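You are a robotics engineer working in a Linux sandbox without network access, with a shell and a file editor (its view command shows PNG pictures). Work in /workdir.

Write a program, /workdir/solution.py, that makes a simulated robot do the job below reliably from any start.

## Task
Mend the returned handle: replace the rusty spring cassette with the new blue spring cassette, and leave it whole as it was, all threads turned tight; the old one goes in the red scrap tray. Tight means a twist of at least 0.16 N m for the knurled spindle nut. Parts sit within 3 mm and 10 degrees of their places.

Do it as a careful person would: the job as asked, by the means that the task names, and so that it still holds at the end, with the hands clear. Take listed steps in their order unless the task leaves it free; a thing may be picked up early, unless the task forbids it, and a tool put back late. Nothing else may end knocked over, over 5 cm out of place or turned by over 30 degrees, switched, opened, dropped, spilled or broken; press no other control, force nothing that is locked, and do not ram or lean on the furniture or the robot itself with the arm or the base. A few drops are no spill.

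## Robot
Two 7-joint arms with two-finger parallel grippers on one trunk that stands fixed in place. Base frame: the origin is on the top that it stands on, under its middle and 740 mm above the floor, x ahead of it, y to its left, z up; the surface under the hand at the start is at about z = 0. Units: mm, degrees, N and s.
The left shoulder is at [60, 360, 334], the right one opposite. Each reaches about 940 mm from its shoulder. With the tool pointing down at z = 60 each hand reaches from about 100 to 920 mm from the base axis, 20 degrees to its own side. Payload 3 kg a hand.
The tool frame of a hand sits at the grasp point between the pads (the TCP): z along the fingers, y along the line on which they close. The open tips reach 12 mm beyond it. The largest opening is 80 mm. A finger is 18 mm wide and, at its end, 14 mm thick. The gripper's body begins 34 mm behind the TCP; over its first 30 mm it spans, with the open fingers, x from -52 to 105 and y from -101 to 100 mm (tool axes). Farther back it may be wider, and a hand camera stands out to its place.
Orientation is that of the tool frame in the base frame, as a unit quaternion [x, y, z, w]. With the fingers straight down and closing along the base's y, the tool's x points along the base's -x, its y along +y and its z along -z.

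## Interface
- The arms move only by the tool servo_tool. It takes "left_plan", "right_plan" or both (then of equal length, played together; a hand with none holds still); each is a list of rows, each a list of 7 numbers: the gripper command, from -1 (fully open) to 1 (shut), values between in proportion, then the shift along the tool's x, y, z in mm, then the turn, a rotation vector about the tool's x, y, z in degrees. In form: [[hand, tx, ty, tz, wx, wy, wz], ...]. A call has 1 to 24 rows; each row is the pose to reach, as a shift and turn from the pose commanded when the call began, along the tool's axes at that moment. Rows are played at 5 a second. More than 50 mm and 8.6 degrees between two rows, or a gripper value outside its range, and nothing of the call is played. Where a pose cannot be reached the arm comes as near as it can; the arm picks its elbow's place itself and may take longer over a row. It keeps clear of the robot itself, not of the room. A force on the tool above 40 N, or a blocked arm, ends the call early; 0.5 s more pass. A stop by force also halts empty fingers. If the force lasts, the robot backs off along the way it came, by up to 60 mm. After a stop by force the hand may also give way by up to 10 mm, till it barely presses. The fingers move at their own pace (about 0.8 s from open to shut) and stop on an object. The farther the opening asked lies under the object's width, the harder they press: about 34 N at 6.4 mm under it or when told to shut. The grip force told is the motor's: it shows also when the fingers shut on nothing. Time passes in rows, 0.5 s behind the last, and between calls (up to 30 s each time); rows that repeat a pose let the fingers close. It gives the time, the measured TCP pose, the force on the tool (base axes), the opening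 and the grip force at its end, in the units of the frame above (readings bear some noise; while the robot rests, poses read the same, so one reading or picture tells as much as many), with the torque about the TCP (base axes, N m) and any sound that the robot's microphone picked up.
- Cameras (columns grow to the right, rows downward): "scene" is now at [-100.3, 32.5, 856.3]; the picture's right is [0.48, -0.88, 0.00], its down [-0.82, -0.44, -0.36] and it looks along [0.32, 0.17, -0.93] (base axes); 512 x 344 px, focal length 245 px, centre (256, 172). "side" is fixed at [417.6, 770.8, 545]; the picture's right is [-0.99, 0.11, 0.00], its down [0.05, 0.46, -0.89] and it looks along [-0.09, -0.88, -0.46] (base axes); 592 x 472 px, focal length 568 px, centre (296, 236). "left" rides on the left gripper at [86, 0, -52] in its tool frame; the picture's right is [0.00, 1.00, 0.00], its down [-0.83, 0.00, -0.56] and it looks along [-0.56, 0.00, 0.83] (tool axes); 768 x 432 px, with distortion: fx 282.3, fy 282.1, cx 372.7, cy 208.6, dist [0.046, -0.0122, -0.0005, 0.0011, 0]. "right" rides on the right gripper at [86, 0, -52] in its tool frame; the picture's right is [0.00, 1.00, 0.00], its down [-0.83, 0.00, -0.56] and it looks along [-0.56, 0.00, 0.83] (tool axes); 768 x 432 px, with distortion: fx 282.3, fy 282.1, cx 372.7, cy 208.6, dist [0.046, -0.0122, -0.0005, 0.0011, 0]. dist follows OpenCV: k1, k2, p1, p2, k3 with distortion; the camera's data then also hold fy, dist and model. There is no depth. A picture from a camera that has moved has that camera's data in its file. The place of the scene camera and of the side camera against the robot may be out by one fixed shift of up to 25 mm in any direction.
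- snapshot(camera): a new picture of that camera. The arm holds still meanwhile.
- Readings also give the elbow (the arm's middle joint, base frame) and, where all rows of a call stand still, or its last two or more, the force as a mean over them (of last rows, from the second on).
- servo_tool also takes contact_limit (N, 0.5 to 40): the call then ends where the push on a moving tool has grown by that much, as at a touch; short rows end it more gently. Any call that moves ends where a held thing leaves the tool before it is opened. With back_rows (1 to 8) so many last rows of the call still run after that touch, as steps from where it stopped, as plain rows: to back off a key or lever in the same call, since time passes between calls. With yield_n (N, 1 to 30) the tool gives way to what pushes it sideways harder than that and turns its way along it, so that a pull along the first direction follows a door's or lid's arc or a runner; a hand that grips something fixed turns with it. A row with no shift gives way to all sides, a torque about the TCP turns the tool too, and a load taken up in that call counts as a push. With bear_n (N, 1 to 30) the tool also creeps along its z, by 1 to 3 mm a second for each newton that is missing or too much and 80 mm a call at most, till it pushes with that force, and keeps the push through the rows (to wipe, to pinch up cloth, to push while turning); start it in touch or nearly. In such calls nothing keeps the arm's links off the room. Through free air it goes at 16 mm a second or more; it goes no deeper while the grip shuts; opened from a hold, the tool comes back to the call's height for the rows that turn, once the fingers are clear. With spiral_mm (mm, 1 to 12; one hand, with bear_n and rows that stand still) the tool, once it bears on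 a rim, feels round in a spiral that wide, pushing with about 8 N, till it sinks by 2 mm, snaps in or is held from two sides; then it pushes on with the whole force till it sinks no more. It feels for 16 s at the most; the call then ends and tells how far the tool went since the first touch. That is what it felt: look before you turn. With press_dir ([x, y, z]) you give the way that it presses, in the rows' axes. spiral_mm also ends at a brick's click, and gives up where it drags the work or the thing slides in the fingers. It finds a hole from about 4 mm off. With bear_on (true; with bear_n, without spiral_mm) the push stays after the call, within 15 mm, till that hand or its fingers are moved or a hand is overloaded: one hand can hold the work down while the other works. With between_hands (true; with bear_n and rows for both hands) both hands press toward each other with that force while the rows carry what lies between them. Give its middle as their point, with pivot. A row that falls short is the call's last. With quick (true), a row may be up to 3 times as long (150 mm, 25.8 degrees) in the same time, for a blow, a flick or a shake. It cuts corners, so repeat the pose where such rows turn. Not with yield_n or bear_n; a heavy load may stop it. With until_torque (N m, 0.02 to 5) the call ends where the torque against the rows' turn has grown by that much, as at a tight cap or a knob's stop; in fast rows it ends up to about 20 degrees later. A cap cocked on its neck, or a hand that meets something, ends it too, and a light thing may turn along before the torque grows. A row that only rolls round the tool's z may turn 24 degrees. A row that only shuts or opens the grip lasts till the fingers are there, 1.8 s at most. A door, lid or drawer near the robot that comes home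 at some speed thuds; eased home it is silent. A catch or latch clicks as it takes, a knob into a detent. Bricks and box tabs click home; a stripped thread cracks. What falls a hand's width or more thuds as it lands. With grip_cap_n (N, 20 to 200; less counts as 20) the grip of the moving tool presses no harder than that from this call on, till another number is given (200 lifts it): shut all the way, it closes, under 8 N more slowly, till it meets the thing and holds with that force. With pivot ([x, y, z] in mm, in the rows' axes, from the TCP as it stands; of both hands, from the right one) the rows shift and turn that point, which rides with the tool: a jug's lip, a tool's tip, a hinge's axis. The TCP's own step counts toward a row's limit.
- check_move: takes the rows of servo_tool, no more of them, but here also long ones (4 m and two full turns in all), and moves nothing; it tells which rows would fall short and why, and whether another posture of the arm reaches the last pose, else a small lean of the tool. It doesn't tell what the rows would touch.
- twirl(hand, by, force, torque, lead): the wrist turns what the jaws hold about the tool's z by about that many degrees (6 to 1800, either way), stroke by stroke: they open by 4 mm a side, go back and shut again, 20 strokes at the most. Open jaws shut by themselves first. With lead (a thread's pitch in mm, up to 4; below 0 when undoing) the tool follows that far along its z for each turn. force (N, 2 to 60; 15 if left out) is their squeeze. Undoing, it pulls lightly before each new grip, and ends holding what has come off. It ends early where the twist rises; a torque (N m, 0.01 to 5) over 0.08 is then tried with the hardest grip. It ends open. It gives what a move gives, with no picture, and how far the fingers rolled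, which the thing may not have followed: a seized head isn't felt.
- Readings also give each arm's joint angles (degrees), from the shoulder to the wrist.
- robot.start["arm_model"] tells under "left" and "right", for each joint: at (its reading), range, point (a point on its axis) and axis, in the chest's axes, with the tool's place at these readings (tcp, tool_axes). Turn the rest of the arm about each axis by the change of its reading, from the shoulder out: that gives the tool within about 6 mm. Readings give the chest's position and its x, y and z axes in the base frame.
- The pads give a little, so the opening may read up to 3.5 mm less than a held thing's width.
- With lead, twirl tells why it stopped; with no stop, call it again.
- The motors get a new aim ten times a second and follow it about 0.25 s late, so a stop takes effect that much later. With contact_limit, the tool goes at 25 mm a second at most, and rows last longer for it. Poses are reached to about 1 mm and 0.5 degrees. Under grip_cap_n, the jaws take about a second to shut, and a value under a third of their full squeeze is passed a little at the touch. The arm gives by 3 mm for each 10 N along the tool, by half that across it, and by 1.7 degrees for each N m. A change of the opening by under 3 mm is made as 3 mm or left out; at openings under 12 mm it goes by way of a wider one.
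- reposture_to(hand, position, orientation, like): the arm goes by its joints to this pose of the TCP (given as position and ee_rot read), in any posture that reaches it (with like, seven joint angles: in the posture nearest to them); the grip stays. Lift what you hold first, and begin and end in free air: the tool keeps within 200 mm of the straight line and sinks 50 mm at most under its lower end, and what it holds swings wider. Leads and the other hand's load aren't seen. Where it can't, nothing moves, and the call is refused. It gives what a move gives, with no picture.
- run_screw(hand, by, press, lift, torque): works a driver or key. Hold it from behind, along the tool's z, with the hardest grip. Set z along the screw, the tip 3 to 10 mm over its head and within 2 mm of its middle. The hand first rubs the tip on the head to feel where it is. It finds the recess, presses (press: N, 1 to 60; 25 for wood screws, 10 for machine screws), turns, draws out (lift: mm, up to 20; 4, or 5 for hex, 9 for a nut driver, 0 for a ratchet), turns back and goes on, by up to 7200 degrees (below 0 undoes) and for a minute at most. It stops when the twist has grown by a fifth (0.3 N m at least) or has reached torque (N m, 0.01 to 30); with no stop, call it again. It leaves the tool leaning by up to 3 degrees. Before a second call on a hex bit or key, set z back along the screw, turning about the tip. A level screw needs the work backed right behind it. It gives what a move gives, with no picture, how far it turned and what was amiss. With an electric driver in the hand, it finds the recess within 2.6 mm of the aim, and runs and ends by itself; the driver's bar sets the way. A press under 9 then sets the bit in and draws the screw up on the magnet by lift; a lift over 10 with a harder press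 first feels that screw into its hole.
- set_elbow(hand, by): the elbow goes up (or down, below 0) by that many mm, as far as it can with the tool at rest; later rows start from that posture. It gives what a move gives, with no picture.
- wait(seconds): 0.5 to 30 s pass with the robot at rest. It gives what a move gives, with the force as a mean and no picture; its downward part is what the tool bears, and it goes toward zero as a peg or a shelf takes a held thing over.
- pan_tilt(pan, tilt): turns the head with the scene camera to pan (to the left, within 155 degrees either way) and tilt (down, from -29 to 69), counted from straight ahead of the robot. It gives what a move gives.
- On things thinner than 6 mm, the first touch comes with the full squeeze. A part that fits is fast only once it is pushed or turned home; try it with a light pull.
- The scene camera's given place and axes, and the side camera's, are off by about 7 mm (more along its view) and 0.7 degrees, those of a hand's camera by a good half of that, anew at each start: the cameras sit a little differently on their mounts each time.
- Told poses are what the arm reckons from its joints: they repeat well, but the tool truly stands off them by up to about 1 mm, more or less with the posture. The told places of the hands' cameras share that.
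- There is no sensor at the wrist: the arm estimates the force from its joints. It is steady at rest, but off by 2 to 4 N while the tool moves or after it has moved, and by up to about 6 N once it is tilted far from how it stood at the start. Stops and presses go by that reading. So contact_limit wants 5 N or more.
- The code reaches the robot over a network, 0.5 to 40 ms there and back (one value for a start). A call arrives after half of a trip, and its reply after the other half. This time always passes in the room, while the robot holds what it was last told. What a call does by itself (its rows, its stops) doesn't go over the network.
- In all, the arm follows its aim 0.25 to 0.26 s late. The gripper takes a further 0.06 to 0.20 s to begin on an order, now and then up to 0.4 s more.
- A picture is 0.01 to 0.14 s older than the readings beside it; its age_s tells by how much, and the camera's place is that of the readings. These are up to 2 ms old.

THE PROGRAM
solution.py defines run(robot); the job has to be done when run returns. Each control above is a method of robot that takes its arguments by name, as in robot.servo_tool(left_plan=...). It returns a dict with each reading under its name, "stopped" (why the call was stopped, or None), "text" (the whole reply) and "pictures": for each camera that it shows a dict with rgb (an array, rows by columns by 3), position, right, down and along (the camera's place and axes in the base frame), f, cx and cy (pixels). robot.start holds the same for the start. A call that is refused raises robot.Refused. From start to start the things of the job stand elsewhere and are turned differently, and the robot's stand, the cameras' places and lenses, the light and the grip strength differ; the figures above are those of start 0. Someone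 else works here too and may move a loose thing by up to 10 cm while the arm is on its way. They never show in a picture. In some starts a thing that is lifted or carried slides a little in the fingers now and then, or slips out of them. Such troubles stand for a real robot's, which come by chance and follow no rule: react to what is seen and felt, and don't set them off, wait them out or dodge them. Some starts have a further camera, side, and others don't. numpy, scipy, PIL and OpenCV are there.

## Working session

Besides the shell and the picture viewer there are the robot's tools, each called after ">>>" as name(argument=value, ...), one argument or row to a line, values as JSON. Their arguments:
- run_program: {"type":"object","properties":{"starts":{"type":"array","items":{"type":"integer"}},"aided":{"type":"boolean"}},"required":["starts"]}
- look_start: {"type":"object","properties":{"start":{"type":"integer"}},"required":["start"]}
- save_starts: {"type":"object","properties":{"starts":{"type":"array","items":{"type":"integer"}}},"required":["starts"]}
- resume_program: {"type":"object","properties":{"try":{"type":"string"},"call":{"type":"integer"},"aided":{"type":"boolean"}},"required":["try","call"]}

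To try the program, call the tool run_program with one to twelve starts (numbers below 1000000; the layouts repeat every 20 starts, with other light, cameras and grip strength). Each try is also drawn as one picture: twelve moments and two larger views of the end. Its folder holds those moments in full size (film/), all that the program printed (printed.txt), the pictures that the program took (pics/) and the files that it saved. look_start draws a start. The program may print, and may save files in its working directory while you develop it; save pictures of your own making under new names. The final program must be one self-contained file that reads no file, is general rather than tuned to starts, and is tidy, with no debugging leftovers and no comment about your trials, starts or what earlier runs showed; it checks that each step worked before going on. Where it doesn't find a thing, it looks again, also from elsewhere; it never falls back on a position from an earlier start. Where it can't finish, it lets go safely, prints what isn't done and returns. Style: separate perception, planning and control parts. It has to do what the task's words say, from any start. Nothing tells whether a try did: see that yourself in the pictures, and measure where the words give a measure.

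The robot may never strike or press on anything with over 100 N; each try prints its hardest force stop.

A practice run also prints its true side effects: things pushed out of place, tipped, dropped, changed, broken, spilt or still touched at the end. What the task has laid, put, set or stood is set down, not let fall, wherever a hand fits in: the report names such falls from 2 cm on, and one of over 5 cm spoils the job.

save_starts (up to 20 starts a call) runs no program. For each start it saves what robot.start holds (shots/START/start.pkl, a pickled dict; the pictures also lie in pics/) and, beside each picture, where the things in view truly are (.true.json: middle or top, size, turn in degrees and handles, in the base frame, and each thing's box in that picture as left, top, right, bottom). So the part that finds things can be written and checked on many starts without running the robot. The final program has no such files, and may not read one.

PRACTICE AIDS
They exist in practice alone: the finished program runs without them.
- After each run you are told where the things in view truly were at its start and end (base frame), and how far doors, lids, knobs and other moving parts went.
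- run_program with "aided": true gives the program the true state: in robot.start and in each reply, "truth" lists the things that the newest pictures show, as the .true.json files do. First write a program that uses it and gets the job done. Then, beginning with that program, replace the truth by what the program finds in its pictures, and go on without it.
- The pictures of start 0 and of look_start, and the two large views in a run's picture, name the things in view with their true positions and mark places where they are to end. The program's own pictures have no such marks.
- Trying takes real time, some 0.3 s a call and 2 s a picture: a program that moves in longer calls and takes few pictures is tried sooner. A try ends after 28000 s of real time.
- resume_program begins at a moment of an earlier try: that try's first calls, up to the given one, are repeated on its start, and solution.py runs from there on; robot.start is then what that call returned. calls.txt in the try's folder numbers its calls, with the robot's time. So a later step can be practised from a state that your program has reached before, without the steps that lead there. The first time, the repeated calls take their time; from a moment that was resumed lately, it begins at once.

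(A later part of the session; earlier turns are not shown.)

```bash
cd /workdir && ls && ls src dev runs && cat src/a_head.py
```

```text
dev
pics
runs
shots
solution.py
src
start0
v
dev:
ba.py
base.py
e1.py
e10.py
e11.py
e2.py
e3.py
e4.py
e5.py
e6.py
e7.py
e8.py
e9.py
fix1.npy
kin.py
m2.py
m3.py
m4.py
meas.py
mont.py
t1.py
t2.py
t3.py
t4.py
t5.py
t6.py
tp.py

runs:
002_start1
003_start1
004_start1
005_start1
006_start1
007_start1
008_start1
009_start1
010_start1
011_start1
012_start1
013_start1

src:
a_head.py
b_perception.py
c_planning.py
"""Mend the returned handle: swap its rusty spring cassette for the new blue one.

The stack on the square spindle is, from below: spring cassette, stop cam, knurled nut, dust cup.
Units are mm, degrees, N and s. Poses are 4 x 4 matrices in the base frame unless named otherwise.
The file has four parts: what the things look like, perception, planning and control.
"""
import itertools
from dataclasses import dataclass

import cv2
import numpy as np
from scipy.ndimage import gaussian_filter1d
from scipy.optimize import least_squares
from scipy.spatial.transform import Rotation


class Trouble(Exception):
    """A step could not be done."""


class Mishap(Trouble):
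    """Something went wrong that another try may put right."""


# ======================================================================================
# Poses
# ======================================================================================

def shift(x, y, z):
    pose = np.eye(4)
    pose[:3, 3] = x, y, z
    return pose


def turn(x, y, z):
    pose = np.eye(4)
    pose[:3, :3] = Rotation.from_rotvec([x, y, z], degrees=True).as_matrix()
    return pose


def frame(place, yaw=0.0):
    return shift(*place) @ turn(0, 0, yaw)


def tool_pose(place, yaw, lean=0.0):
    """Fingers down, the camera toward yaw + 180; a lean tips the fingers toward the camera's side."""
    return frame(place, yaw) @ turn(0, 180, 0) @ turn(0, lean, 0)


def raised(pose, height):
    return shift(0, 0, height) @ pose


def inverse(pose):
    return np.linalg.inv(pose)


def carry(pose, points):
    """Points (n, 3) moved by one pose or by a stack of them."""
    return points @ np.swapaxes(pose[..., :3, :3], -1, -2) + pose[..., None, :3, 3]


def heading(pose):
    return float(np.degrees(np.arctan2(pose[1, 0], pose[0, 0])))


def tilt(pose):
    return float(np.degrees(np.arccos(min(1.0, abs(pose[2, 2])))))


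def wrap(angle):
    return (angle + 180.0) % 360.0 - 180.0


def apart(a, b):
    """Level distance between two poses."""
    return float(np.linalg.norm(a[:2, 3] - b[:2, 3]))


def rotation_vector(pose):
    return Rotation.from_matrix(pose[:3, :3]).as_rotvec(degrees=True)


def grid(half_x, half_y, step):
    x, y = np.meshgrid(np.arange(-half_x, half_x + 1e-6, step), np.arange(-half_y, half_y + 1e-6, step))
    return np.c_[x.ravel(), y.ravel(), np.zeros(x.size)]


# ======================================================================================
# The things
# ======================================================================================
# An outline is an array of edge points, one row each: place (3), level outward normal (2), the
# height of the wall under the edge, the colour channel, and whether the inside is higher (1) or
# lower (-1) in that channel, or either (0).

LIGHT, BLUE, YELLOW, RED = range(4)


def ring(radius, z, channel, sign, count, wall=0.0, skip=0.0):
    angle = np.radians(np.linspace(skip, 360 - skip, count, endpoint=bool(skip)))
    c, s = np.cos(angle), np.sin(angle)
    return np.c_[radius * c, radius * s, np.full(count, z), c, s, np.tile([wall, channel, sign], (count, 1))]


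def side(start, end, z, channel, sign, count, wall=0.0):
    """A straight edge with the inside to its left."""
    start, along = np.array(start, float), np.subtract(end, start)
    points = start + np.linspace(0.15, 0.85, count)[:, None] * along
    normal = np.array([along[1], -along[0]]) / np.linalg.norm(along)
    return np.c_[points, np.tile([z, *normal, wall, channel, sign], (count, 1))]


def oblong(x0, x1, y0, y1, z, channel, sign, count, wall=0.0):
    corners = [(x0, y0), (x1, y0), (x1, y1), (x0, y1)]
    return np.vstack([side(corners[i], corners[(i + 1) % 4], z, channel, sign, count, wall) for i in range(4)])


def lug(root, reach, half, z, channel):
    corners = [(root, -half), (reach, -half), (reach, half), (root, half)]
    return np.vstack([side(corners[i], corners[i + 1], z, channel, 1, 6, z) for i in range(3)])


@dataclass(frozen=True, eq=False)
class Part:
    """A loose round part. Its frame is under its middle, with x toward the lug, if it has one."""
    name: str
    radius: float
    height: float
    reach: float          # radius with the lug
    rise: float           # how far above its underside the finger tips take it
    seat: float           # height of its underside in the handle
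    lug_way: float        # its yaw in the handle
    rings: np.ndarray     # the edges that look the same however it is turned
    marks: np.ndarray     # the edges that show how it is turned

    @property
    def keyed(self):
        return len(self.marks) > 0

    @property
    def opening(self):
        """How wide the jaws open to go round it."""
        return 2 * self.radius + 20

    @property
    def outline(self):
        return np.vstack([self.rings, self.marks])


def cassette(name, channel):
    rings = np.vstack([ring(18.7, 13, channel, 1, 36, wall=13, skip=18), ring(16.0, 13, channel, -1, 24),
                       ring(7.5, 13, channel, 1, 12)])
    marks = np.vstack([lug(18.7, 24.0, 3.5, 12, channel), oblong(-4.2, 4.2, -4.2, 4.2, 13, channel, -1, 4)])
    return Part(name, 18.7, 13, 24.3, 3.5, 80, -90, rings, marks)


NO_MARKS = np.zeros((0, 8))
NEW = cassette("blue spring cassette", BLUE)
OLD = cassette("rusty spring cassette", RED)
CAM = Part("stop cam", 13.2, 9, 22.5, 1.8, 93, 90, ring(13.2, 8.6, YELLOW, 1, 36, wall=8.2, skip=30),
           np.vstack([lug(13.2, 22.0, 5.0, 7, YELLOW), oblong(-4.25, 4.25, -4.25, 4.25, 9, YELLOW, -1, 5)]))
NUT = Part("spindle nut", 12.8, 12, 13, 1.8, 102, 0,
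           np.vstack([ring(12.8, 12, LIGHT, 0, 32, wall=12), ring(3.3, 12, LIGHT, -1, 20)]), NO_MARKS)
CUP = Part("dust cup", 28, 40, 28, 16, 80, 0,
           np.vstack([ring(28, 38, channel, 1, 48, wall=38) for channel in (YELLOW, LIGHT)]), NO_MARKS)

# The handle's frame is on the bench under the spindle, with y toward the yellow label.
PLATE_TOP = 80.0
LABEL = oblong(-12, 12, 40, 80, PLATE_TOP, YELLOW, 1, 10)
HOLDER = np.vstack([LABEL, side((-55, 150), (-55, -150), 8, LIGHT, -1, 16, wall=8),
                    side((-55, -150), (55, -150), 8, LIGHT, -1, 6, wall=8),
                    side((55, -150), (55, 150), 8, LIGHT, -1, 16, wall=8),
                    side((55, 150), (-55, 150), 8, LIGHT, -1, 6, wall=8)])
PLATE = np.vstack([LABEL] + [side((32 * s, y * s), (32 * s, (y + 60) * s), PLATE_TOP, LIGHT, 1, 8)
                             for s in (-1, 1) for y in (-92, 32)])
THREAD_PITCH = 1.0
THREAD_TURNS = 6.2
TIGHT = 0.16

TRAY = oblong(-55, 55, -75, 75, 26, RED, 1, 10, wall=26)
TRAY_FLOOR = 4.0

# The leaflet's frame is under the middle of its front edge, with x away from the reader. Its print is
# given as patches (left, right, bottom, top, brightness) on the sloping board.
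LEAFLET_SLOPE = turn(0, 30, 0)
LEAFLET_PRINT = [(195, -70, 280, 296, -1), (-62, -192, 48, 90, -1), (-55, -180, 126, 136, -1),
                 (80, 0, 72, 84, -1), (20, -35, 46, 64, -1), (180, 115, 192, 210, -1), (95, -195, 144, 154, -1),
                 (198, 130, 14, 32, -1), (-58, -195, 14, 32, 1), (-58, -195, 102, 118, 1), (95, -45, 14, 30, 1),
                 (95, -45, 118, 136, 1), (195, 108, 146, 172, 1), (95, -195, 226, 240, 1), (-85, -200, 280, 298, 1)]
```

```bash
cd /workdir && cat src/b_perception.py
```

```text
# ======================================================================================
# Perception
# ======================================================================================

class View:
    """One picture of a hand camera: colour channels, and where points of the room lie in it."""

    def __init__(self, picture, mount_error):
        rgb = picture["rgb"].astype(np.float32)
        middle = rgb[: rgb.shape[0] * 2 // 3].reshape(-1, 3)[::5]
        plain = middle[middle.sum(1) > np.percentile(middle.sum(1), 45)]
        cast = np.median(plain / (plain.mean(1, keepdims=True) + 1), axis=0)
        rgb = cv2.GaussianBlur(rgb / (cast * np.median(plain.mean(1)) + 1), (0, 0), 0.6)
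        r, g, b = np.moveaxis(rgb, 2, 0)
        self.rgb = rgb
        self.channels = np.stack([np.sqrt((r + g + b) / 3), b - r, (r + g) / 2 - b, 1.5 * (r - g)], axis=-1)
        axes = np.array([picture["right"], picture["down"], picture["along"]], float).T
        self.told = np.eye(4)
        self.told[:3, :3] = Rotation.from_matrix(axes).as_matrix()
        self.told[:3, 3] = picture["position"]
        self.lens = picture["f"], picture.get("fy", picture["f"]), picture["cx"], picture["cy"]
        self.distortion = np.array(picture.get("dist", np.zeros(5)), float)
        self.correct(mount_error)

    def correct(self, mount_error):
        self.pose = self.told @ shift(*mount_error[:3]) @ turn(*mount_error[3:])
        self.place = self.pose[:3, 3]

    def project(self, points):
        local = (points - self.place) @ self.pose[:3, :3]
        depth = np.maximum(local[..., 2], 1.0)
        x, y = np.clip(local[..., 0] / depth, -1.6, 1.6), np.clip(local[..., 1] / depth, -1.2, 1.2)
        k1, k2, p1, p2, k3 = self.distortion
        r2 = x * x + y * y
        stretch = 1 + r2 * (k1 + r2 * (k2 + r2 * k3))
        fx, fy, cx, cy = self.lens
        return np.stack([cx + fx * (x * stretch + 2 * p1 * x * y + p2 * (r2 + 2 * x * x)),
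                         cy + fy * (y * stretch + 2 * p2 * x * y + p1 * (r2 + 2 * y * y))], axis=-1)

    def inside(self, pixels):
        rows, columns = self.channels.shape[:2]
        u, v = pixels[..., 0], pixels[..., 1]
        return (u >= 1) & (u < columns - 2) & (v >= 1) & (v < rows - 2)

    def sample(self, pixels, channel):
        """Interpolated values of the given channels; outside the picture those of its border."""
        rows, columns = self.channels.shape[:2]
        u, v = np.clip(pixels[..., 0], 0, columns - 1.001), np.clip(pixels[..., 1], 0, rows - 1.001)
        i, j = v.astype(int), u.astype(int)
        a, b, c = v - i, u - j, self.channels
        return ((c[i, j, channel] * (1 - b) + c[i, j + 1, channel] * b) * (1 - a)
                + (c[i + 1, j, channel] * (1 - b) + c[i + 1, j + 1, channel] * b) * a)

    def pixel_size(self, points):
        return np.linalg.norm(points - self.place, axis=-1) / self.lens[0]

    def seen_edges(self, outline, pose, offsets=0.0):
        """Places and normals of an outline's edges; a wall that faces the camera ends at its foot."""
        normals = outline[:, 3:5] @ pose[:3, :2].T
        points = carry(pose, outline[:, :3]) + offsets
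        facing = ((self.place - points) * normals).sum(-1) > 0
        return points - (facing * outline[:, 5])[..., None] * pose[:3, 2], normals


def contrast_scores(view, outline, pose, offsets, width=1.2):
    """How well the outline fits the picture (up to 1) with its pose moved by each of the offsets."""
    channel, sign = outline[:, 6].astype(int), outline[:, 7]
    scores = []
    for chunk in np.array_split(offsets, len(offsets) // 1500 + 1):
        points, normals = view.seen_edges(outline, pose, chunk[:, None])
        across = normals * np.maximum(width, view.pixel_size(points))[..., None]
        inner, outer = view.project(points - across), view.project(points + across)
        step = view.sample(inner, channel) - view.sample(outer, channel)
        step = np.where(sign == 0, 0.6 * np.abs(step), step * sign)
        scores.append((np.tanh(step / 0.15) * view.inside(outer)).mean(1))
    return np.concatenate(scores)


def best_turn(view, outline, pose, yaws, offsets, width=1.2):
    """The best of the pose's variants, turned by the yaws and moved by the offsets, with its score."""
    table = np.array([contrast_scores(view, outline, pose @ turn(0, 0, yaw), offsets, width) for yaw in yaws])
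    i, j = np.unravel_index(table.argmax(), table.shape)
    return shift(*offsets[j]) @ pose @ turn(0, 0, yaws[i]), table[i, j]


def find_edges(view, outline, pose, reach):
    """For each edge point: the pixel of the strongest fitting edge across it, its normal, its strength."""
    points, normals = view.seen_edges(outline, pose)
    pixels = view.project(points)
    along = view.project(points + 0.5 * np.cross(pose[:3, 2], normals)) - pixels
    across = np.c_[-along[:, 1], along[:, 0]] / (np.linalg.norm(along, axis=1, keepdims=True) + 1e-9)
    across *= np.sign(((view.project(points + 0.5 * normals) - pixels) * across).sum(1))[:, None]
    steps = np.arange(-reach - 3, reach + 3.01, 0.25)
    profile = view.sample(pixels[:, None] + steps[:, None] * across[:, None], outline[:, 6:7].astype(int))
    fall = -gaussian_filter1d(profile, 2.5, axis=1, order=1, mode="nearest") * 12
    fall = np.where(outline[:, 7:8] == 0, np.abs(fall), fall * outline[:, 7:8])
    peak = (fall > np.roll(fall, 1, 1)) & (fall >= np.roll(fall, -1, 1)) & (np.abs(steps) <= reach)
    best = np.argmax(fall * peak * (1 - 0.4 * (steps / reach) ** 2), axis=1).clip(1, len(steps) - 2)
    before, strength, after = (fall[np.arange(len(best)), best + k] for k in (-1, 0, 1))
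    place = steps[best] + 0.125 * (before - after) / np.minimum(before - 2 * strength + after, -1e-9)
    found = peak[np.arange(len(best)), best] & view.inside(pixels)
    return pixels + np.where(found, place, 0)[:, None] * across, across, np.where(found, strength, 0)


def fit_edges(views, outline, pose_of, spread, reaches=(3, 2, 1.5), faint=0.04):
    """Fit parameters, each expected within its spread of zero, so that the outline lies on the edges.

    Returns the parameters and the share of the outline that then lies on an edge.
    """
    spread = np.array(spread, float)
    values = np.zeros(len(spread))

    def misses(values):
        pose = pose_of(values)
        return np.concatenate([((view.project(view.seen_edges(outline, pose)[0]) - pixels) * across).sum(1)
                               for view, (pixels, across, _) in zip(views, edges)])

    for reach in reaches:
        pose = pose_of(values)
        edges = [find_edges(view, outline, pose, reach) for view in views]
        strength = np.concatenate([edge[2] for edge in edges])
        weight = np.clip(strength / (3 * faint), 0, 1) * (strength > faint)
        scale = reach / 4

        def residuals(values):
            miss = misses(values)
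            return np.r_[weight * np.sign(miss) * np.sqrt(np.log1p((miss / scale) ** 2)), values / spread]

        values = least_squares(residuals, values, x_scale=spread, max_nfev=25).x
    return values, float(np.mean((np.abs(misses(values)) < 1.0) & (strength > faint)))


def fit_level(views, outline, pose, **options):
    """Refine the place and yaw of a thing whose height is known."""
    def pose_of(v):
        return shift(v[0], v[1], 0) @ pose @ turn(0, 0, v[2])

    values, share = fit_edges(views, outline, pose_of, (5, 5, 10), **options)
    return pose_of(values), share


def peaks(offsets, scores, count, spacing):
    """The best few offsets that lie apart from one another."""
    scores, chosen = scores.copy(), []
    while len(chosen) < count and np.isfinite(scores.max()):
        chosen.append(offsets[scores.argmax()])
        scores[np.linalg.norm(offsets - chosen[-1], axis=1) < spacing] = -np.inf
    return chosen


def find_part(view, part, near, span, allowed=None):
    """The part's pose, standing at the height of the pose near and within span of it, and the fit's share."""
    step = float(np.clip(view.pixel_size(near[:3, 3]) * 1.5, 1.2, 2.2))
    offsets = grid(span, span, step)
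    offsets = offsets[view.inside(view.project(near[:3, 3] + offsets + [0, 0, part.height]))]
    if allowed is not None and len(offsets):
        offsets = offsets[allowed(near[:3, 3] + offsets)]
    if not len(offsets):
        return near, 0.0
    scores = contrast_scores(view, part.rings[::2], near, offsets)
    yaws = np.arange(0, 360, 6.0) if part.keyed else [0.0]
    tries = [best_turn(view, part.outline, shift(*offset) @ near, yaws, grid(step, step, step / 2))
             for offset in peaks(offsets, scores, 3, part.radius / 2)]
    pose, score = max(tries, key=lambda found: found[1])
    return fit_level([view], part.outline, pose)


def find_in_hand(view, part, tool, grip, search):
    """The grip (the tool's pose in the part's frame) that the picture shows, and the fit's share.

    The jaws keep the part between them; it may have slid along the pads, and tipped or turned there.
    """
    def pose_of(v):
        return tool @ shift(v[0], v[1], v[2]) @ turn(0, v[3], 0) @ inverse(grip) @ turn(0, 0, v[4])

    start = np.zeros(5)
    if search:
        slides = grid(8, 8, 1.0)[:, [0, 2, 1]]
        tries = [(contrast_scores(view, part.outline, pose_of([0, 0, 0, tip, yaw]), slides @ tool[:3, :3].T, 0.8)
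                  - 0.002 * np.linalg.norm(slides, axis=1) - 0.001 * (abs(tip) + abs(yaw)), tip, yaw)
                 for tip in range(-24, 25, 6) for yaw in ((-8, 0, 8) if part.keyed else (0,))]
        scores, tip, yaw = max(tries, key=lambda found: found[0].max())
        start = np.r_[slides[scores.argmax()], tip, yaw]
    values, share = fit_edges([view], part.outline, lambda v: pose_of(start + v), (1.5, 1, 1.5, 2, 5))
    return inverse(pose_of(start + values)) @ tool, share


def picture_shift(view, outline, pose, other):
    """By how many pixels the outline lies elsewhere in the picture at the other pose."""
    pixels = [view.project(carry(p, outline[:, :3])) for p in (pose, other)]
    return float(np.linalg.norm(pixels[0] - pixels[1], axis=1).mean())


def colour_blobs(view, channel, least, height, area_range):
    """Level patches of a colour at a height, of about the given area, as poses with y along their length."""
    colour = view.channels[..., channel] / (view.rgb.mean(-1) + 0.15)
    mask = cv2.morphologyEx((colour > least).astype(np.uint8), cv2.MORPH_CLOSE, np.ones((3, 3), np.uint8))
    fx, fy, cx, cy = view.lens
    matrix = np.array([[fx, 0, cx], [0, fy, cy], [0, 0, 1.0]])
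    found = []
    for contour in cv2.findContours(mask, cv2.RETR_EXTERNAL, cv2.CHAIN_APPROX_SIMPLE)[0]:
        flat = cv2.undistortPoints(contour.astype(np.float64), matrix, view.distortion)[:, 0]
        rays = np.c_[flat, np.ones(len(flat))] @ view.pose[:3, :3].T
        if len(rays) < 4 or rays[:, 2].max() > -0.2:
            continue
        points = view.place + rays * ((height - view.place[2]) / rays[:, 2:])
        (x, y), (width, length), angle = cv2.minAreaRect(points[:, :2].astype(np.float32))
        if area_range[0] < width * length < area_range[1]:
            found.append(frame((x, y, 0), wrap(2 * (angle + (90 if width > length else 0))) / 2))
    return found


def find_handle(view):
    """The handle in its holder, found by its yellow label; None if it isn't seen."""
    tries = [best_turn(view, HOLDER, label @ turn(0, 0, way + yaw) @ shift(0, -60, 0), [0.0], grid(4, 4, 2), 3.0)
             for label in colour_blobs(view, YELLOW, 0.45, PLATE_TOP, (550, 1400))
             for way in (0, 180) for yaw in np.arange(-8, 9, 2.0)]
    if not tries:
        return None
    pose, score = max(tries, key=lambda found: found[1])
    return fit_level([view], HOLDER, pose)[0] if score > 0.5 else None


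def find_tray(view):
    """The red tray; None if it isn't seen whole."""
    tries = [fit_level([view], TRAY, tray, reaches=(10, 5, 2.5))
             for tray in colour_blobs(view, RED, 0.6, 20, (13000, 26000))]
    pose, share = max(tries, key=lambda found: found[1], default=(None, 0))
    return pose if share > 0.4 else None


def find_leaflet(views, handle):
    """The leaflet that stands behind the handle, found by its print; None if it isn't seen."""
    patches = [(np.c_[np.zeros(14), np.tile(np.linspace(left, right, 7), 2), np.repeat([bottom + 2, top - 2], 7)],
                np.full(14, shade)) for left, right, bottom, top, shade in LEAFLET_PRINT]
    spots = carry(LEAFLET_SLOPE, np.vstack([patch[0] for patch in patches]))
    shades = np.concatenate([patch[1] for patch in patches])

    def scores(pose, offsets):
        total = 0.0
        for view in views:
            pixels = view.project(carry(pose, spots) + offsets[:, None])
            seen = view.inside(pixels)
            light = np.minimum(view.sample(pixels, LIGHT), 1.1)
            count = seen.sum(1, keepdims=True) + 1e-6
            light = (light - (light * seen).sum(1, keepdims=True) / count) * seen
            total = total + (light * shades).sum(1) / np.sqrt(((light ** 2).sum(1) + 0.3) * len(shades))
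        return total / len(views)

    pose, score = handle @ shift(200, 0, 0), 0.0
    for offsets, yaws in ((grid(144, 240, 12), np.arange(-32, 33, 4)), (grid(12, 12, 3), np.arange(-4, 5))):
        table = np.array([scores(pose @ turn(0, 0, yaw), offsets) for yaw in yaws])
        i, j = np.unravel_index(table.argmax(), table.shape)
        pose, score = shift(*offsets[j]) @ pose @ turn(0, 0, yaws[i]), table[i, j]
    return pose if score > 0.35 else None


def calibrate(views, handle):
    """From close views of the handle from several sides: the camera's mount error and the handle's pose."""
    label = np.array([[0, 60, PLATE_TOP]])
    seen = [view.project(carry(best_turn(view, PLATE, handle, [0.0], grid(14, 14, 1))[0], label)) for view in views]
    spread = np.array([4, 4, 4, 0.4, 0.4, 0.4, 10, 10, 2])

    def pose_of(values):
        for view in views:
            view.correct(values[:6])
        return shift(*values[6:8], 0) @ handle @ turn(0, 0, values[8])

    def label_misses(values):
        middle = carry(pose_of(values), label)
        return np.r_[np.ravel([view.project(middle) - pixel for view, pixel in zip(views, seen)]) / 2, values / spread]

    rough = least_squares(label_misses, np.zeros(9)).x
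    values, share = fit_edges(views, PLATE, lambda values: pose_of(rough + values), spread, reaches=(6, 3, 2, 1.5))
    return (rough + values)[:6], pose_of(rough + values), share
```

```bash
cd /workdir && cat src/c_planning.py
```

```text
# ======================================================================================
# Planning
# ======================================================================================

HOVER = 75.0                                    # the hand looks at its work from this far back
PARKED = np.array([-50.0, -30, 0, 140, 0, 70, 0])
CLOSEST = 3.0                                   # least gap between the arm and the room
EASY = 4.0                                      # a carry that costs less needs no change of grip
SWEEP = 4.0                                     # what it costs to take a part from aside
WIDEST = 80.0
FINGER_BALLS = 16
LEANS = (0, 10, 20, 30, 40)
EVERY_WAY = np.arange(0, 360, 15)


def hand_balls(opening):
    """Balls (x, y, z, radius) that cover the hand, in the tool frame; those of the fingers come first."""
    half = opening / 2
    fingers = [(x, s * (half + y), z, r) for s in (-1, 1) for x in (-3, 3)
               for y, z, r in ((7, 5, 7), (8, -6, 8), (14, -18, 10), (20, -28, 11))]
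    body = [(x, y, z, 16) for x in (-15, 15) for y in np.linspace(-86, 86, 8) for z in (-50, -78, -106)]
    block = [(-45, y, z, 9) for y in (-9, 9) for z in (-41, -62)]
    camera = [(86, 0, -52, 21), (66, 0, -74, 11), (46, 0, -90, 11)]
    wrist = [(0, 0, z, 48) for z in (-135, -175, -215)]
    return np.array(fingers + body + block + camera + wrist, float)


class Chain:
    """The kinematics of one arm. Its methods take stacks of postures, in degrees."""

    def __init__(self, model, chest):
        self.zero = np.array(model["at"], float)
        self.low, self.high = np.array(model["range"], float).T
        self.points = carry(chest, np.array(model["point"], float))
        self.axes = np.array(model["axis"], float) @ chest[:3, :3].T
        self.axes /= np.linalg.norm(self.axes, axis=1, keepdims=True)
        self.tool = chest @ shift(*model["tcp"])
        self.tool[:3, :3] = chest[:3, :3] @ Rotation.from_matrix(np.transpose(model["tool_axes"])).as_matrix()
        self.shoulder = self.points[1]

    def forward(self, joints):
        """The tool's poses, and a point on and the direction of each joint's axis."""
        joints = np.atleast_2d(joints)
        link, points, axes = np.tile(np.eye(4), (len(joints), 1, 1)), [], []
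        for point, axis, angles in zip(self.points, self.axes, (joints - self.zero).T):
            points.append(link[:, :3, :3] @ point + link[:, :3, 3])
            axes.append(link[:, :3, :3] @ axis)
            step = np.tile(np.eye(4), (len(joints), 1, 1))
            step[:, :3, :3] = Rotation.from_rotvec(np.outer(angles, axis), degrees=True).as_matrix()
            step[:, :3, 3] = point - step[:, :3, :3] @ point
            link = link @ step
        return link @ self.tool, np.stack(points, 1), np.stack(axes, 1)

    def usual_postures(self, tools, swivel=0.0):
        """Rough postures with the elbow up, from which to solve for the tool poses."""
        x, y = (tools[:, :2, 3] - 200 * tools[:, :2, 2] - self.shoulder[:2]).T
        bearing = np.degrees(np.arctan2(y, x)) * self.axes[0, 2]
        joints = np.tile([0.0, 10, swivel, 130, 0, 40, 0], (len(tools), 1))
        joints[:, 0] = bearing - swivel
        error = np.swapaxes(self.forward(joints)[0], 1, 2)[:, :3, :3] @ tools[:, :3, :3]
        roll = np.degrees(np.arctan2(error[:, 1, 0] - error[:, 0, 1], error[:, 0, 0] + error[:, 1, 1]))
        joints[:, 6] = roll * np.sign(self.axes[6] @ self.tool[:3, 2])
        return joints

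    def solve(self, tools, joints):
        """Postures for the tool poses, near the given ones, and how far they keep from the joints' ends."""
        joints, middle = np.array(joints, float), (self.low[6] + self.high[6]) / 2
        for _ in range(25):
            poses, points, axes = self.forward(joints)
            twist = Rotation.from_matrix(tools[:, :3, :3] @ np.swapaxes(poses[:, :3, :3], 1, 2)).as_rotvec()
            error = np.c_[(tools - poses)[:, :3, 3] / 300, twist]
            if np.abs(error).max() < 1e-4:
                break
            rates = np.concatenate([np.cross(axes, poses[:, None, :3, 3] - points) / 300, axes], axis=2)
            change = (rates @ np.linalg.solve(np.swapaxes(rates, 1, 2) @ rates + 1e-3 * np.eye(6),
                                              error[..., None]))[..., 0]
            joints += np.degrees(change * np.minimum(1, 0.4 / (np.abs(change).max(1, keepdims=True) + 1e-9)))
            joints[:, :6] = joints[:, :6].clip(self.low[:6], self.high[:6])
        joints[:, 6] = middle + wrap(joints[:, 6] - middle)
        slack = np.minimum(joints - self.low, self.high - joints).min(1)
        return joints, np.where(np.abs(error).max(1) < 2e-3, slack, -1.0)

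    def balls(self, joints):
        """The tool's poses, and the centres and radii of balls that cover the forearm and the upper arm."""
        poses, points, axes = self.forward(joints)
        shoulder, elbow, wrist = points[:, 1], points[:, 3], points[:, 5]
        forearm = axes[:, 4] * np.sign(((wrist - elbow) * axes[:, 4]).sum(1, keepdims=True))
        centres = [wrist + s * axes[:, 5] - d * forearm for d in (0, 75, 150) for s in (-45, 45)]
        centres += [wrist - d * forearm for d in (230, 300)] + [elbow + s * axes[:, 3] for s in (-55, 55)]
        centres += [shoulder + s * (points[:, 2] - shoulder) for s in (0.35, 0.7)]
        centres += [shoulder + s * axes[:, 1] for s in (-65, 65)]
        return poses, np.stack(centres, 1), np.array([55.0] * 6 + [62] * 6 + [66] * 2)


def box(pose, x0, x1, y0, y1, z0, z1):
    middle = shift((x0 + x1) / 2, (y0 + y1) / 2, (z0 + z1) / 2)
    return inverse(pose @ middle), np.array([x1 - x0, y1 - y0, z1 - z0]) / 2, 0.0


def drum(pose, radius, z0, z1):
    return inverse(pose @ shift(0, 0, (z0 + z1) / 2)), np.array([radius, (z1 - z0) / 2]), 0.0


def ball(centre, radius):
    return shift(*-centre), np.zeros(3), radius


def gaps(solids, centres, radii):
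    """For each set of balls (n, k, 3): its least distance from the solids."""
    least = np.full(len(centres), np.inf)
    for into, half, rounding in solids:
        local = np.abs(centres @ into[:3, :3].T + into[:3, 3])
        if len(half) == 2:
            local = np.stack([np.hypot(local[..., 0], local[..., 1]), local[..., 2]], axis=-1)
        beyond = local - half
        distance = np.linalg.norm(np.maximum(beyond, 0), axis=-1) + np.minimum(beyond.max(-1), 0)
        least = np.minimum(least, (distance - rounding - radii).min(-1))
    return least


class Room:
    """What is known of the bench: the fixed things, and where the loose parts lie."""

    def __init__(self, chains):
        self.chains = chains
        self.handle = self.tray = self.leaflet = None
        self.parts = {}

    def furniture(self):
        here = np.eye(4)
        solids = [drum(here, 48, 0, 85), box(here, -170, 78, -28, 28, 84, 108),
                  box(shift(-15, 0, 100) @ turn(0, -10, 0), -18, 18, -16, 16, 0, 800)]
        for chain in self.chains.values():
            foot = shift(*chain.shoulder[:2], 0)
            solids += [box(foot, -135, 15, -90, 90, 0, 90), drum(foot, 75, 0, 90), drum(foot, 64, 90, 390)]
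        if self.handle is None:
            return solids + [box(here, 130, 1000, -700, 700, 0, 275)]
        solids += [box(self.handle, *size) for size in (
            (-56, 56, -151, 151, 0, 8), (-36, 36, -124, 124, 0, PLATE_TOP - 1), (-80, 0, -13, 13, 0, 40),
            (-50, 50, 87, 113, 0, 88), (-50, 50, -113, -87, 0, 88), (-4, 4, -4, 4, 0, 110))]
        solids += [box(self.handle, 225, 800, -900, 900, 0, 140), box(self.handle, 385, 800, -900, 900, 0, 900)]
        if self.leaflet is None:
            solids.append(box(self.handle @ shift(70, 0, 0) @ LEAFLET_SLOPE, 0, 300, -330, 330, 0, 310))
        else:
            solids += [box(self.leaflet @ LEAFLET_SLOPE, -6, 10, -215, 215, 0, 312),
                       box(self.leaflet, 40, 200, -215, 215, 0, 70)]
        if self.tray is not None:
            solids += [box(self.tray, *size, 0, 27) for size in (
                (-57, -50, -77, 77), (50, 57, -77, 77), (-57, 57, -77, -70), (-57, 57, 70, 77))]
        return solids

    def loose(self, without):
        return [drum(pose, part.reach, 0, part.height) for part, pose in self.parts.items() if part not in without]

    def parked_arm(self, working):
        _, centres, radii = next(chain for side, chain in self.chains.items() if side != working).balls(PARKED)
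        return [ball(centre, radius) for centre, radius in zip(centres[0], radii)]

    def stacked(self):
        return [part for part, pose in self.parts.items() if self.handle is not None and apart(pose, self.handle) < 6]

    def open_bench(self, places, gap, without=()):
        """Which of the places (n, 3) have that much free bench round them."""
        solids = self.furniture() + self.loose(without) + [box(self.tray, -57, 57, -77, 77, 0, 27)]
        return gaps(solids, places[:, None] * [1, 1, 0] + [0, 0, 6], gap) > 0


@dataclass
class Goal:
    """The poses in which a part may end, and what each costs."""
    places: np.ndarray
    costs: np.ndarray
    on_spindle: bool = False

    @classmethod
    def among(cls, spots, costs, yaws, on_spindle=False):
        places = np.array([spot @ turn(0, 0, yaw) for spot in spots for yaw in yaws])
        return cls(places, np.repeat(np.array(costs, float), len(yaws)), on_spindle)


@dataclass
class Leg:
    """One carry of a part: by which arm, with which grip (the tool's pose in the part's frame), and where to.

    In a tight place the wide open jaws come down aside of the part and sweep it to their middle.
    """
    side: str
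    grip: np.ndarray
    aside: float
    opening: float
    goal: Goal
    cost: float

    def tool(self, pose):
        return pose @ self.grip @ shift(0, self.aside, 0)


class Planner:
    """Chooses arm, grip, places and ways that keep clear of the room."""

    def __init__(self, room):
        self.room = room

    def clearance(self, side, joints, opening, solids, load=None):
        """For each posture the gap between the arm, with its load (balls in the tool frame), and the solids."""
        tools, centres, radii = self.room.chains[side].balls(joints)
        hand = hand_balls(opening) if load is None else np.vstack([hand_balls(opening), load])
        return np.minimum(gaps(solids, carry(tools, hand[:, :3]), hand[:, 3]), gaps(solids, centres[:, :10], radii[:10]))

    def stances(self, side, tools, opening, part=None, back=HOVER):
        """For each tool pose: what it costs to work there (inf if the arm can't), and the posture to look from."""
        room, chain = self.room, self.room.chains[side]
        on_spindle = room.handle is not None and apart(tools[0], room.handle) < 10
        solids = room.furniture() + room.parked_arm(side) + room.loose([part] + room.stacked() * on_spindle)
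        (fingers, body), hovers = np.split(hand_balls(opening), [FINGER_BALLS]), tools @ shift(0, 0, -back)
        gap = np.min([gaps(solids, carry(tools @ shift(0, 0, -back * share), body[:, :3]), body[:, 3])
                      for share in (0, 0.33, 0.67, 1)], axis=0)
        gap = np.minimum(gap, (carry(tools, body[:, :3])[..., 2] - body[:, 3]).min(1))
        low = tools[:, 2, 3] < PLATE_TOP
        gap[low] = np.minimum(gap[low], gaps(solids, carry(tools[low], fingers[:, :3]), fingers[:, 3]))
        costs, postures = np.full(len(tools), np.inf), np.zeros((len(tools), 7))
        free = np.flatnonzero(gap > CLOSEST)
        for swivel in (0, -45, 45) if len(free) else ():
            low, low_slack = chain.solve(tools[free], chain.usual_postures(tools[free], swivel))
            high, high_slack = chain.solve(hovers[free], low)
            slack = np.where(np.abs(high - low).max(1) < 40, np.minimum(low_slack, high_slack), -1)
            least = np.minimum.reduce([gap[free]] + [gaps(solids, centres[:, :10], radii[:10]) - 4
                                                     for _, centres, radii in map(chain.balls, (low, high))])
            cost = (np.maximum(0, 18 - slack) / 5) ** 2 + (np.maximum(0, 16 - least) / 5) ** 2 + abs(swivel) / 60
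            cost[(slack < 8) | (least < CLOSEST)] = np.inf
            better = cost < costs[free]
            costs[free[better]], postures[free[better]] = cost[better], high[better]
        return costs, postures

    def spindle(self, part):
        yaws = [part.lug_way] if part.keyed else EVERY_WAY
        return Goal.among([raised(self.room.handle, part.seat)], [0], yaws, on_spindle=True)

    def plate(self, part, along):
        yaws = [part.lug_way] if part.keyed else EVERY_WAY
        return Goal.among([self.room.handle @ shift(0, along, PLATE_TOP)], [0], yaws)

    def tray(self):
        offsets = grid(14, 28, 14)
        spots = [self.room.tray @ shift(x, y, TRAY_FLOOR) for x, y, _ in offsets]
        return Goal.among(spots, np.linalg.norm(offsets, axis=1) / 20, EVERY_WAY[::2])

    def bench(self, part):
        """Free places on the bench, the roomy ones near the handle first."""
        room = self.room
        spots = grid(160, 400, 40) + [260, 0, 0]
        spots = spots[room.open_bench(spots, part.reach + 20, [part])]
        cramped = sum(~room.open_bench(spots, gap, [part]) for gap in (60, 75, 90))
        crowded = sum(np.linalg.norm(spots - pose[:3, 3], axis=1) < 170
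                      for other, pose in room.parts.items() if other is not part and pose[2, 3] < 2)
        detour = sum(np.linalg.norm(spots - pose[:3, 3], axis=1) for pose in (room.handle, room.parts.get(part, room.handle)))
        costs = detour / 300 + 0.5 * cramped + 2 * crowded
        return Goal.among([shift(*spot) for spot in spots], costs, EVERY_WAY[::2])

    @staticmethod
    def grips(part, lean=0, lug_free=False, yaws=EVERY_WAY):
        """Tool poses in the part's frame, with their costs. In the handle the fingers must keep off the lug."""
        off_square = np.abs(wrap(2 * yaws)) / 2 * part.keyed
        usable = (off_square <= 30) | lug_free
        tips = part.rise + 9 * np.sin(np.radians(lean))
        grips = [tool_pose((0, 0, tips + 3), yaw, lean) @ shift(0, 0, -9) for yaw in yaws[usable]]
        return np.array(grips), lean / 10 + 0.4 * np.minimum(off_square[usable] / 30, 2) ** 2

    def best_place(self, side, part, grip, goal, start=None):
        """Where in the goal the arm best puts the part with that grip: cost, the part's pose, posture above it."""
        best = np.inf, None, None
        order = np.argsort(goal.costs)
        for batch in np.array_split(order, len(order) // 200 + 1):
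            if goal.costs[batch[0]] >= best[0]:
                break
            costs, postures = self.stances(side, goal.places[batch] @ grip, part.opening, part)
            costs += goal.costs[batch] + (0 if start is None else np.abs(postures - start).max(1) / 200)
            if costs.min() < best[0]:
                best = costs.min(), goal.places[batch[costs.argmin()]], postures[costs.argmin()]
        return best

    def direct_leg(self, side, part, goal):
        """The best way in which the arm takes the part from where it lies to the goal; None if it can't."""
        stacked = part in self.room.stacked()
        leans = (0,) if goal.on_spindle or (stacked and part is not OLD) else LEANS
        lug_free = not (goal.on_spindle or stacked)
        best, least = None, np.inf
        for way, lean in itertools.product((0, -1, 1) if lug_free else (0,), leans):
            if SWEEP * abs(way) + lean / 10 + goal.costs.min() >= least:
                continue
            grips, costs = self.grips(part, lean, lug_free, np.arange(0, 360, 5) if way else EVERY_WAY)
            opening = WIDEST if way else part.opening
            toward_lug = -way * grips[:, 0, 1]
            asides = way * (opening / 2 - 3.5 - np.maximum(part.radius, (part.reach + 1) * toward_lug))
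            tools = self.room.parts[part] @ grips @ np.array([shift(0, aside, 0) for aside in asides])
            costs = costs + SWEEP * abs(way) + self.stances(side, tools, opening, part)[0]
            for i in np.argsort(costs)[:len(costs) if len(goal.places) == 1 else 1]:
                if costs[i] + goal.costs.min() < least:
                    cost = costs[i] + self.best_place(side, part, grips[i], goal)[0]
                    if cost < least:
                        best, least = Leg(side, grips[i], asides[i], opening, goal, cost), cost
        return best

    def handover(self, sides, part, goal):
        """The places on the bench from which one of the arms can take the part on to the goal."""
        grips, grip_costs = self.grips(part)
        bench, onward = self.bench(part), np.inf
        for side in sides:
            costs = grip_costs + [self.best_place(side, part, grip, goal)[0] for grip in grips]
            if np.isfinite(costs.min()):
                there = self.stances(side, bench.places @ grips[costs.argmin()], part.opening, part)[0]
                onward = np.minimum(onward, there + costs.min())
        costs = bench.costs + 2 * onward
        return Goal(bench.places[np.isfinite(costs)], costs[np.isfinite(costs)])

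    def next_leg(self, part, goal, fitter):
        """The next carry toward the goal. Only the arm called fitter works on the spindle."""
        def best(sides, goal):
            legs = [self.direct_leg(side, part, goal) for side in sides] if len(goal.places) else []
            return min(filter(None, legs), key=lambda leg: leg.cost + 3 * (leg.side != fitter), default=None)

        takers = [fitter] if part in self.room.stacked() else list(self.room.chains)
        bringers = [fitter] if goal.on_spindle else list(self.room.chains)
        direct = best([side for side in takers if side in bringers], goal)
        if direct and direct.cost < EASY:
            return direct
        relay = best(takers, self.handover(bringers, part, goal))
        return direct if direct and (relay is None or direct.cost < relay.cost) else relay

    def fitter(self):
        """The arm that stands better to the whole length of the handle."""
        tools = np.vstack([self.room.handle @ shift(0, y, 120) @ self.grips(NUT)[0] for y in (-90, 0, 90)])
        return min(self.room.chains, key=lambda side: np.minimum(self.stances(side, tools, 50)[0], 5).mean())

    def route(self, side, start, goal, opening, load=None):
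        """Postures that lead from one to the other, clear of the room; None if there are none."""
        room, chain = self.room, self.room.chains[side]
        solids = room.furniture() + room.parked_arm(side) + room.loose([])
        ends = np.array([start, goal])
        wanted = min(20.0, self.clearance(side, ends, opening, solids, load).min() - 2)
        best, widest = None, min(CLOSEST, wanted)
        for way in self.detours(chain, ends):
            stops = [start] + way + [goal]
            path = np.vstack([np.linspace(a, b, int(np.abs(b - a).max() / 3) + 2) for a, b in zip(stops, stops[1:])])
            gap = self.clearance(side, path, opening, solids, load).min()
            if gap >= wanted:
                return stops[1:]
            if gap > widest:
                best, widest = stops[1:], gap
        return best

    @staticmethod
    def detours(chain, ends):
        """Lists of postures to pass between the two ends, the plain ones first."""
        tools, lifts = chain.forward(ends)[0], []
        for height, outward in itertools.product((150, 200, 260, 330, 400), (0, 90)):
            lifted = tools.copy()
            lifted[:, 2, 3] = np.maximum(tools[:, 2, 3], height)
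            lifted[:, 0, 3] += outward * (tools[:, 0, 3] < 200)
            joints, slack = chain.solve(lifted, ends)
            useful = (slack > 5) & (np.abs(lifted - tools).max((1, 2)) > 10) & (np.abs(joints - ends).max(1) < 70)
            lifts.append([[joints[i]] * int(useful[i]) for i in (0, 1)])
        drawn_in = [np.r_[joints[0] + joints[2], PARKED[1:6], joints[6]].clip(chain.low + 5, chain.high - 5)
                    for joints in ends]
        for middle in ([], drawn_in[:1], drawn_in[1:], drawn_in):
            for leaving, arriving in [([], [])] + lifts:
                yield leaving + middle + arriving
```

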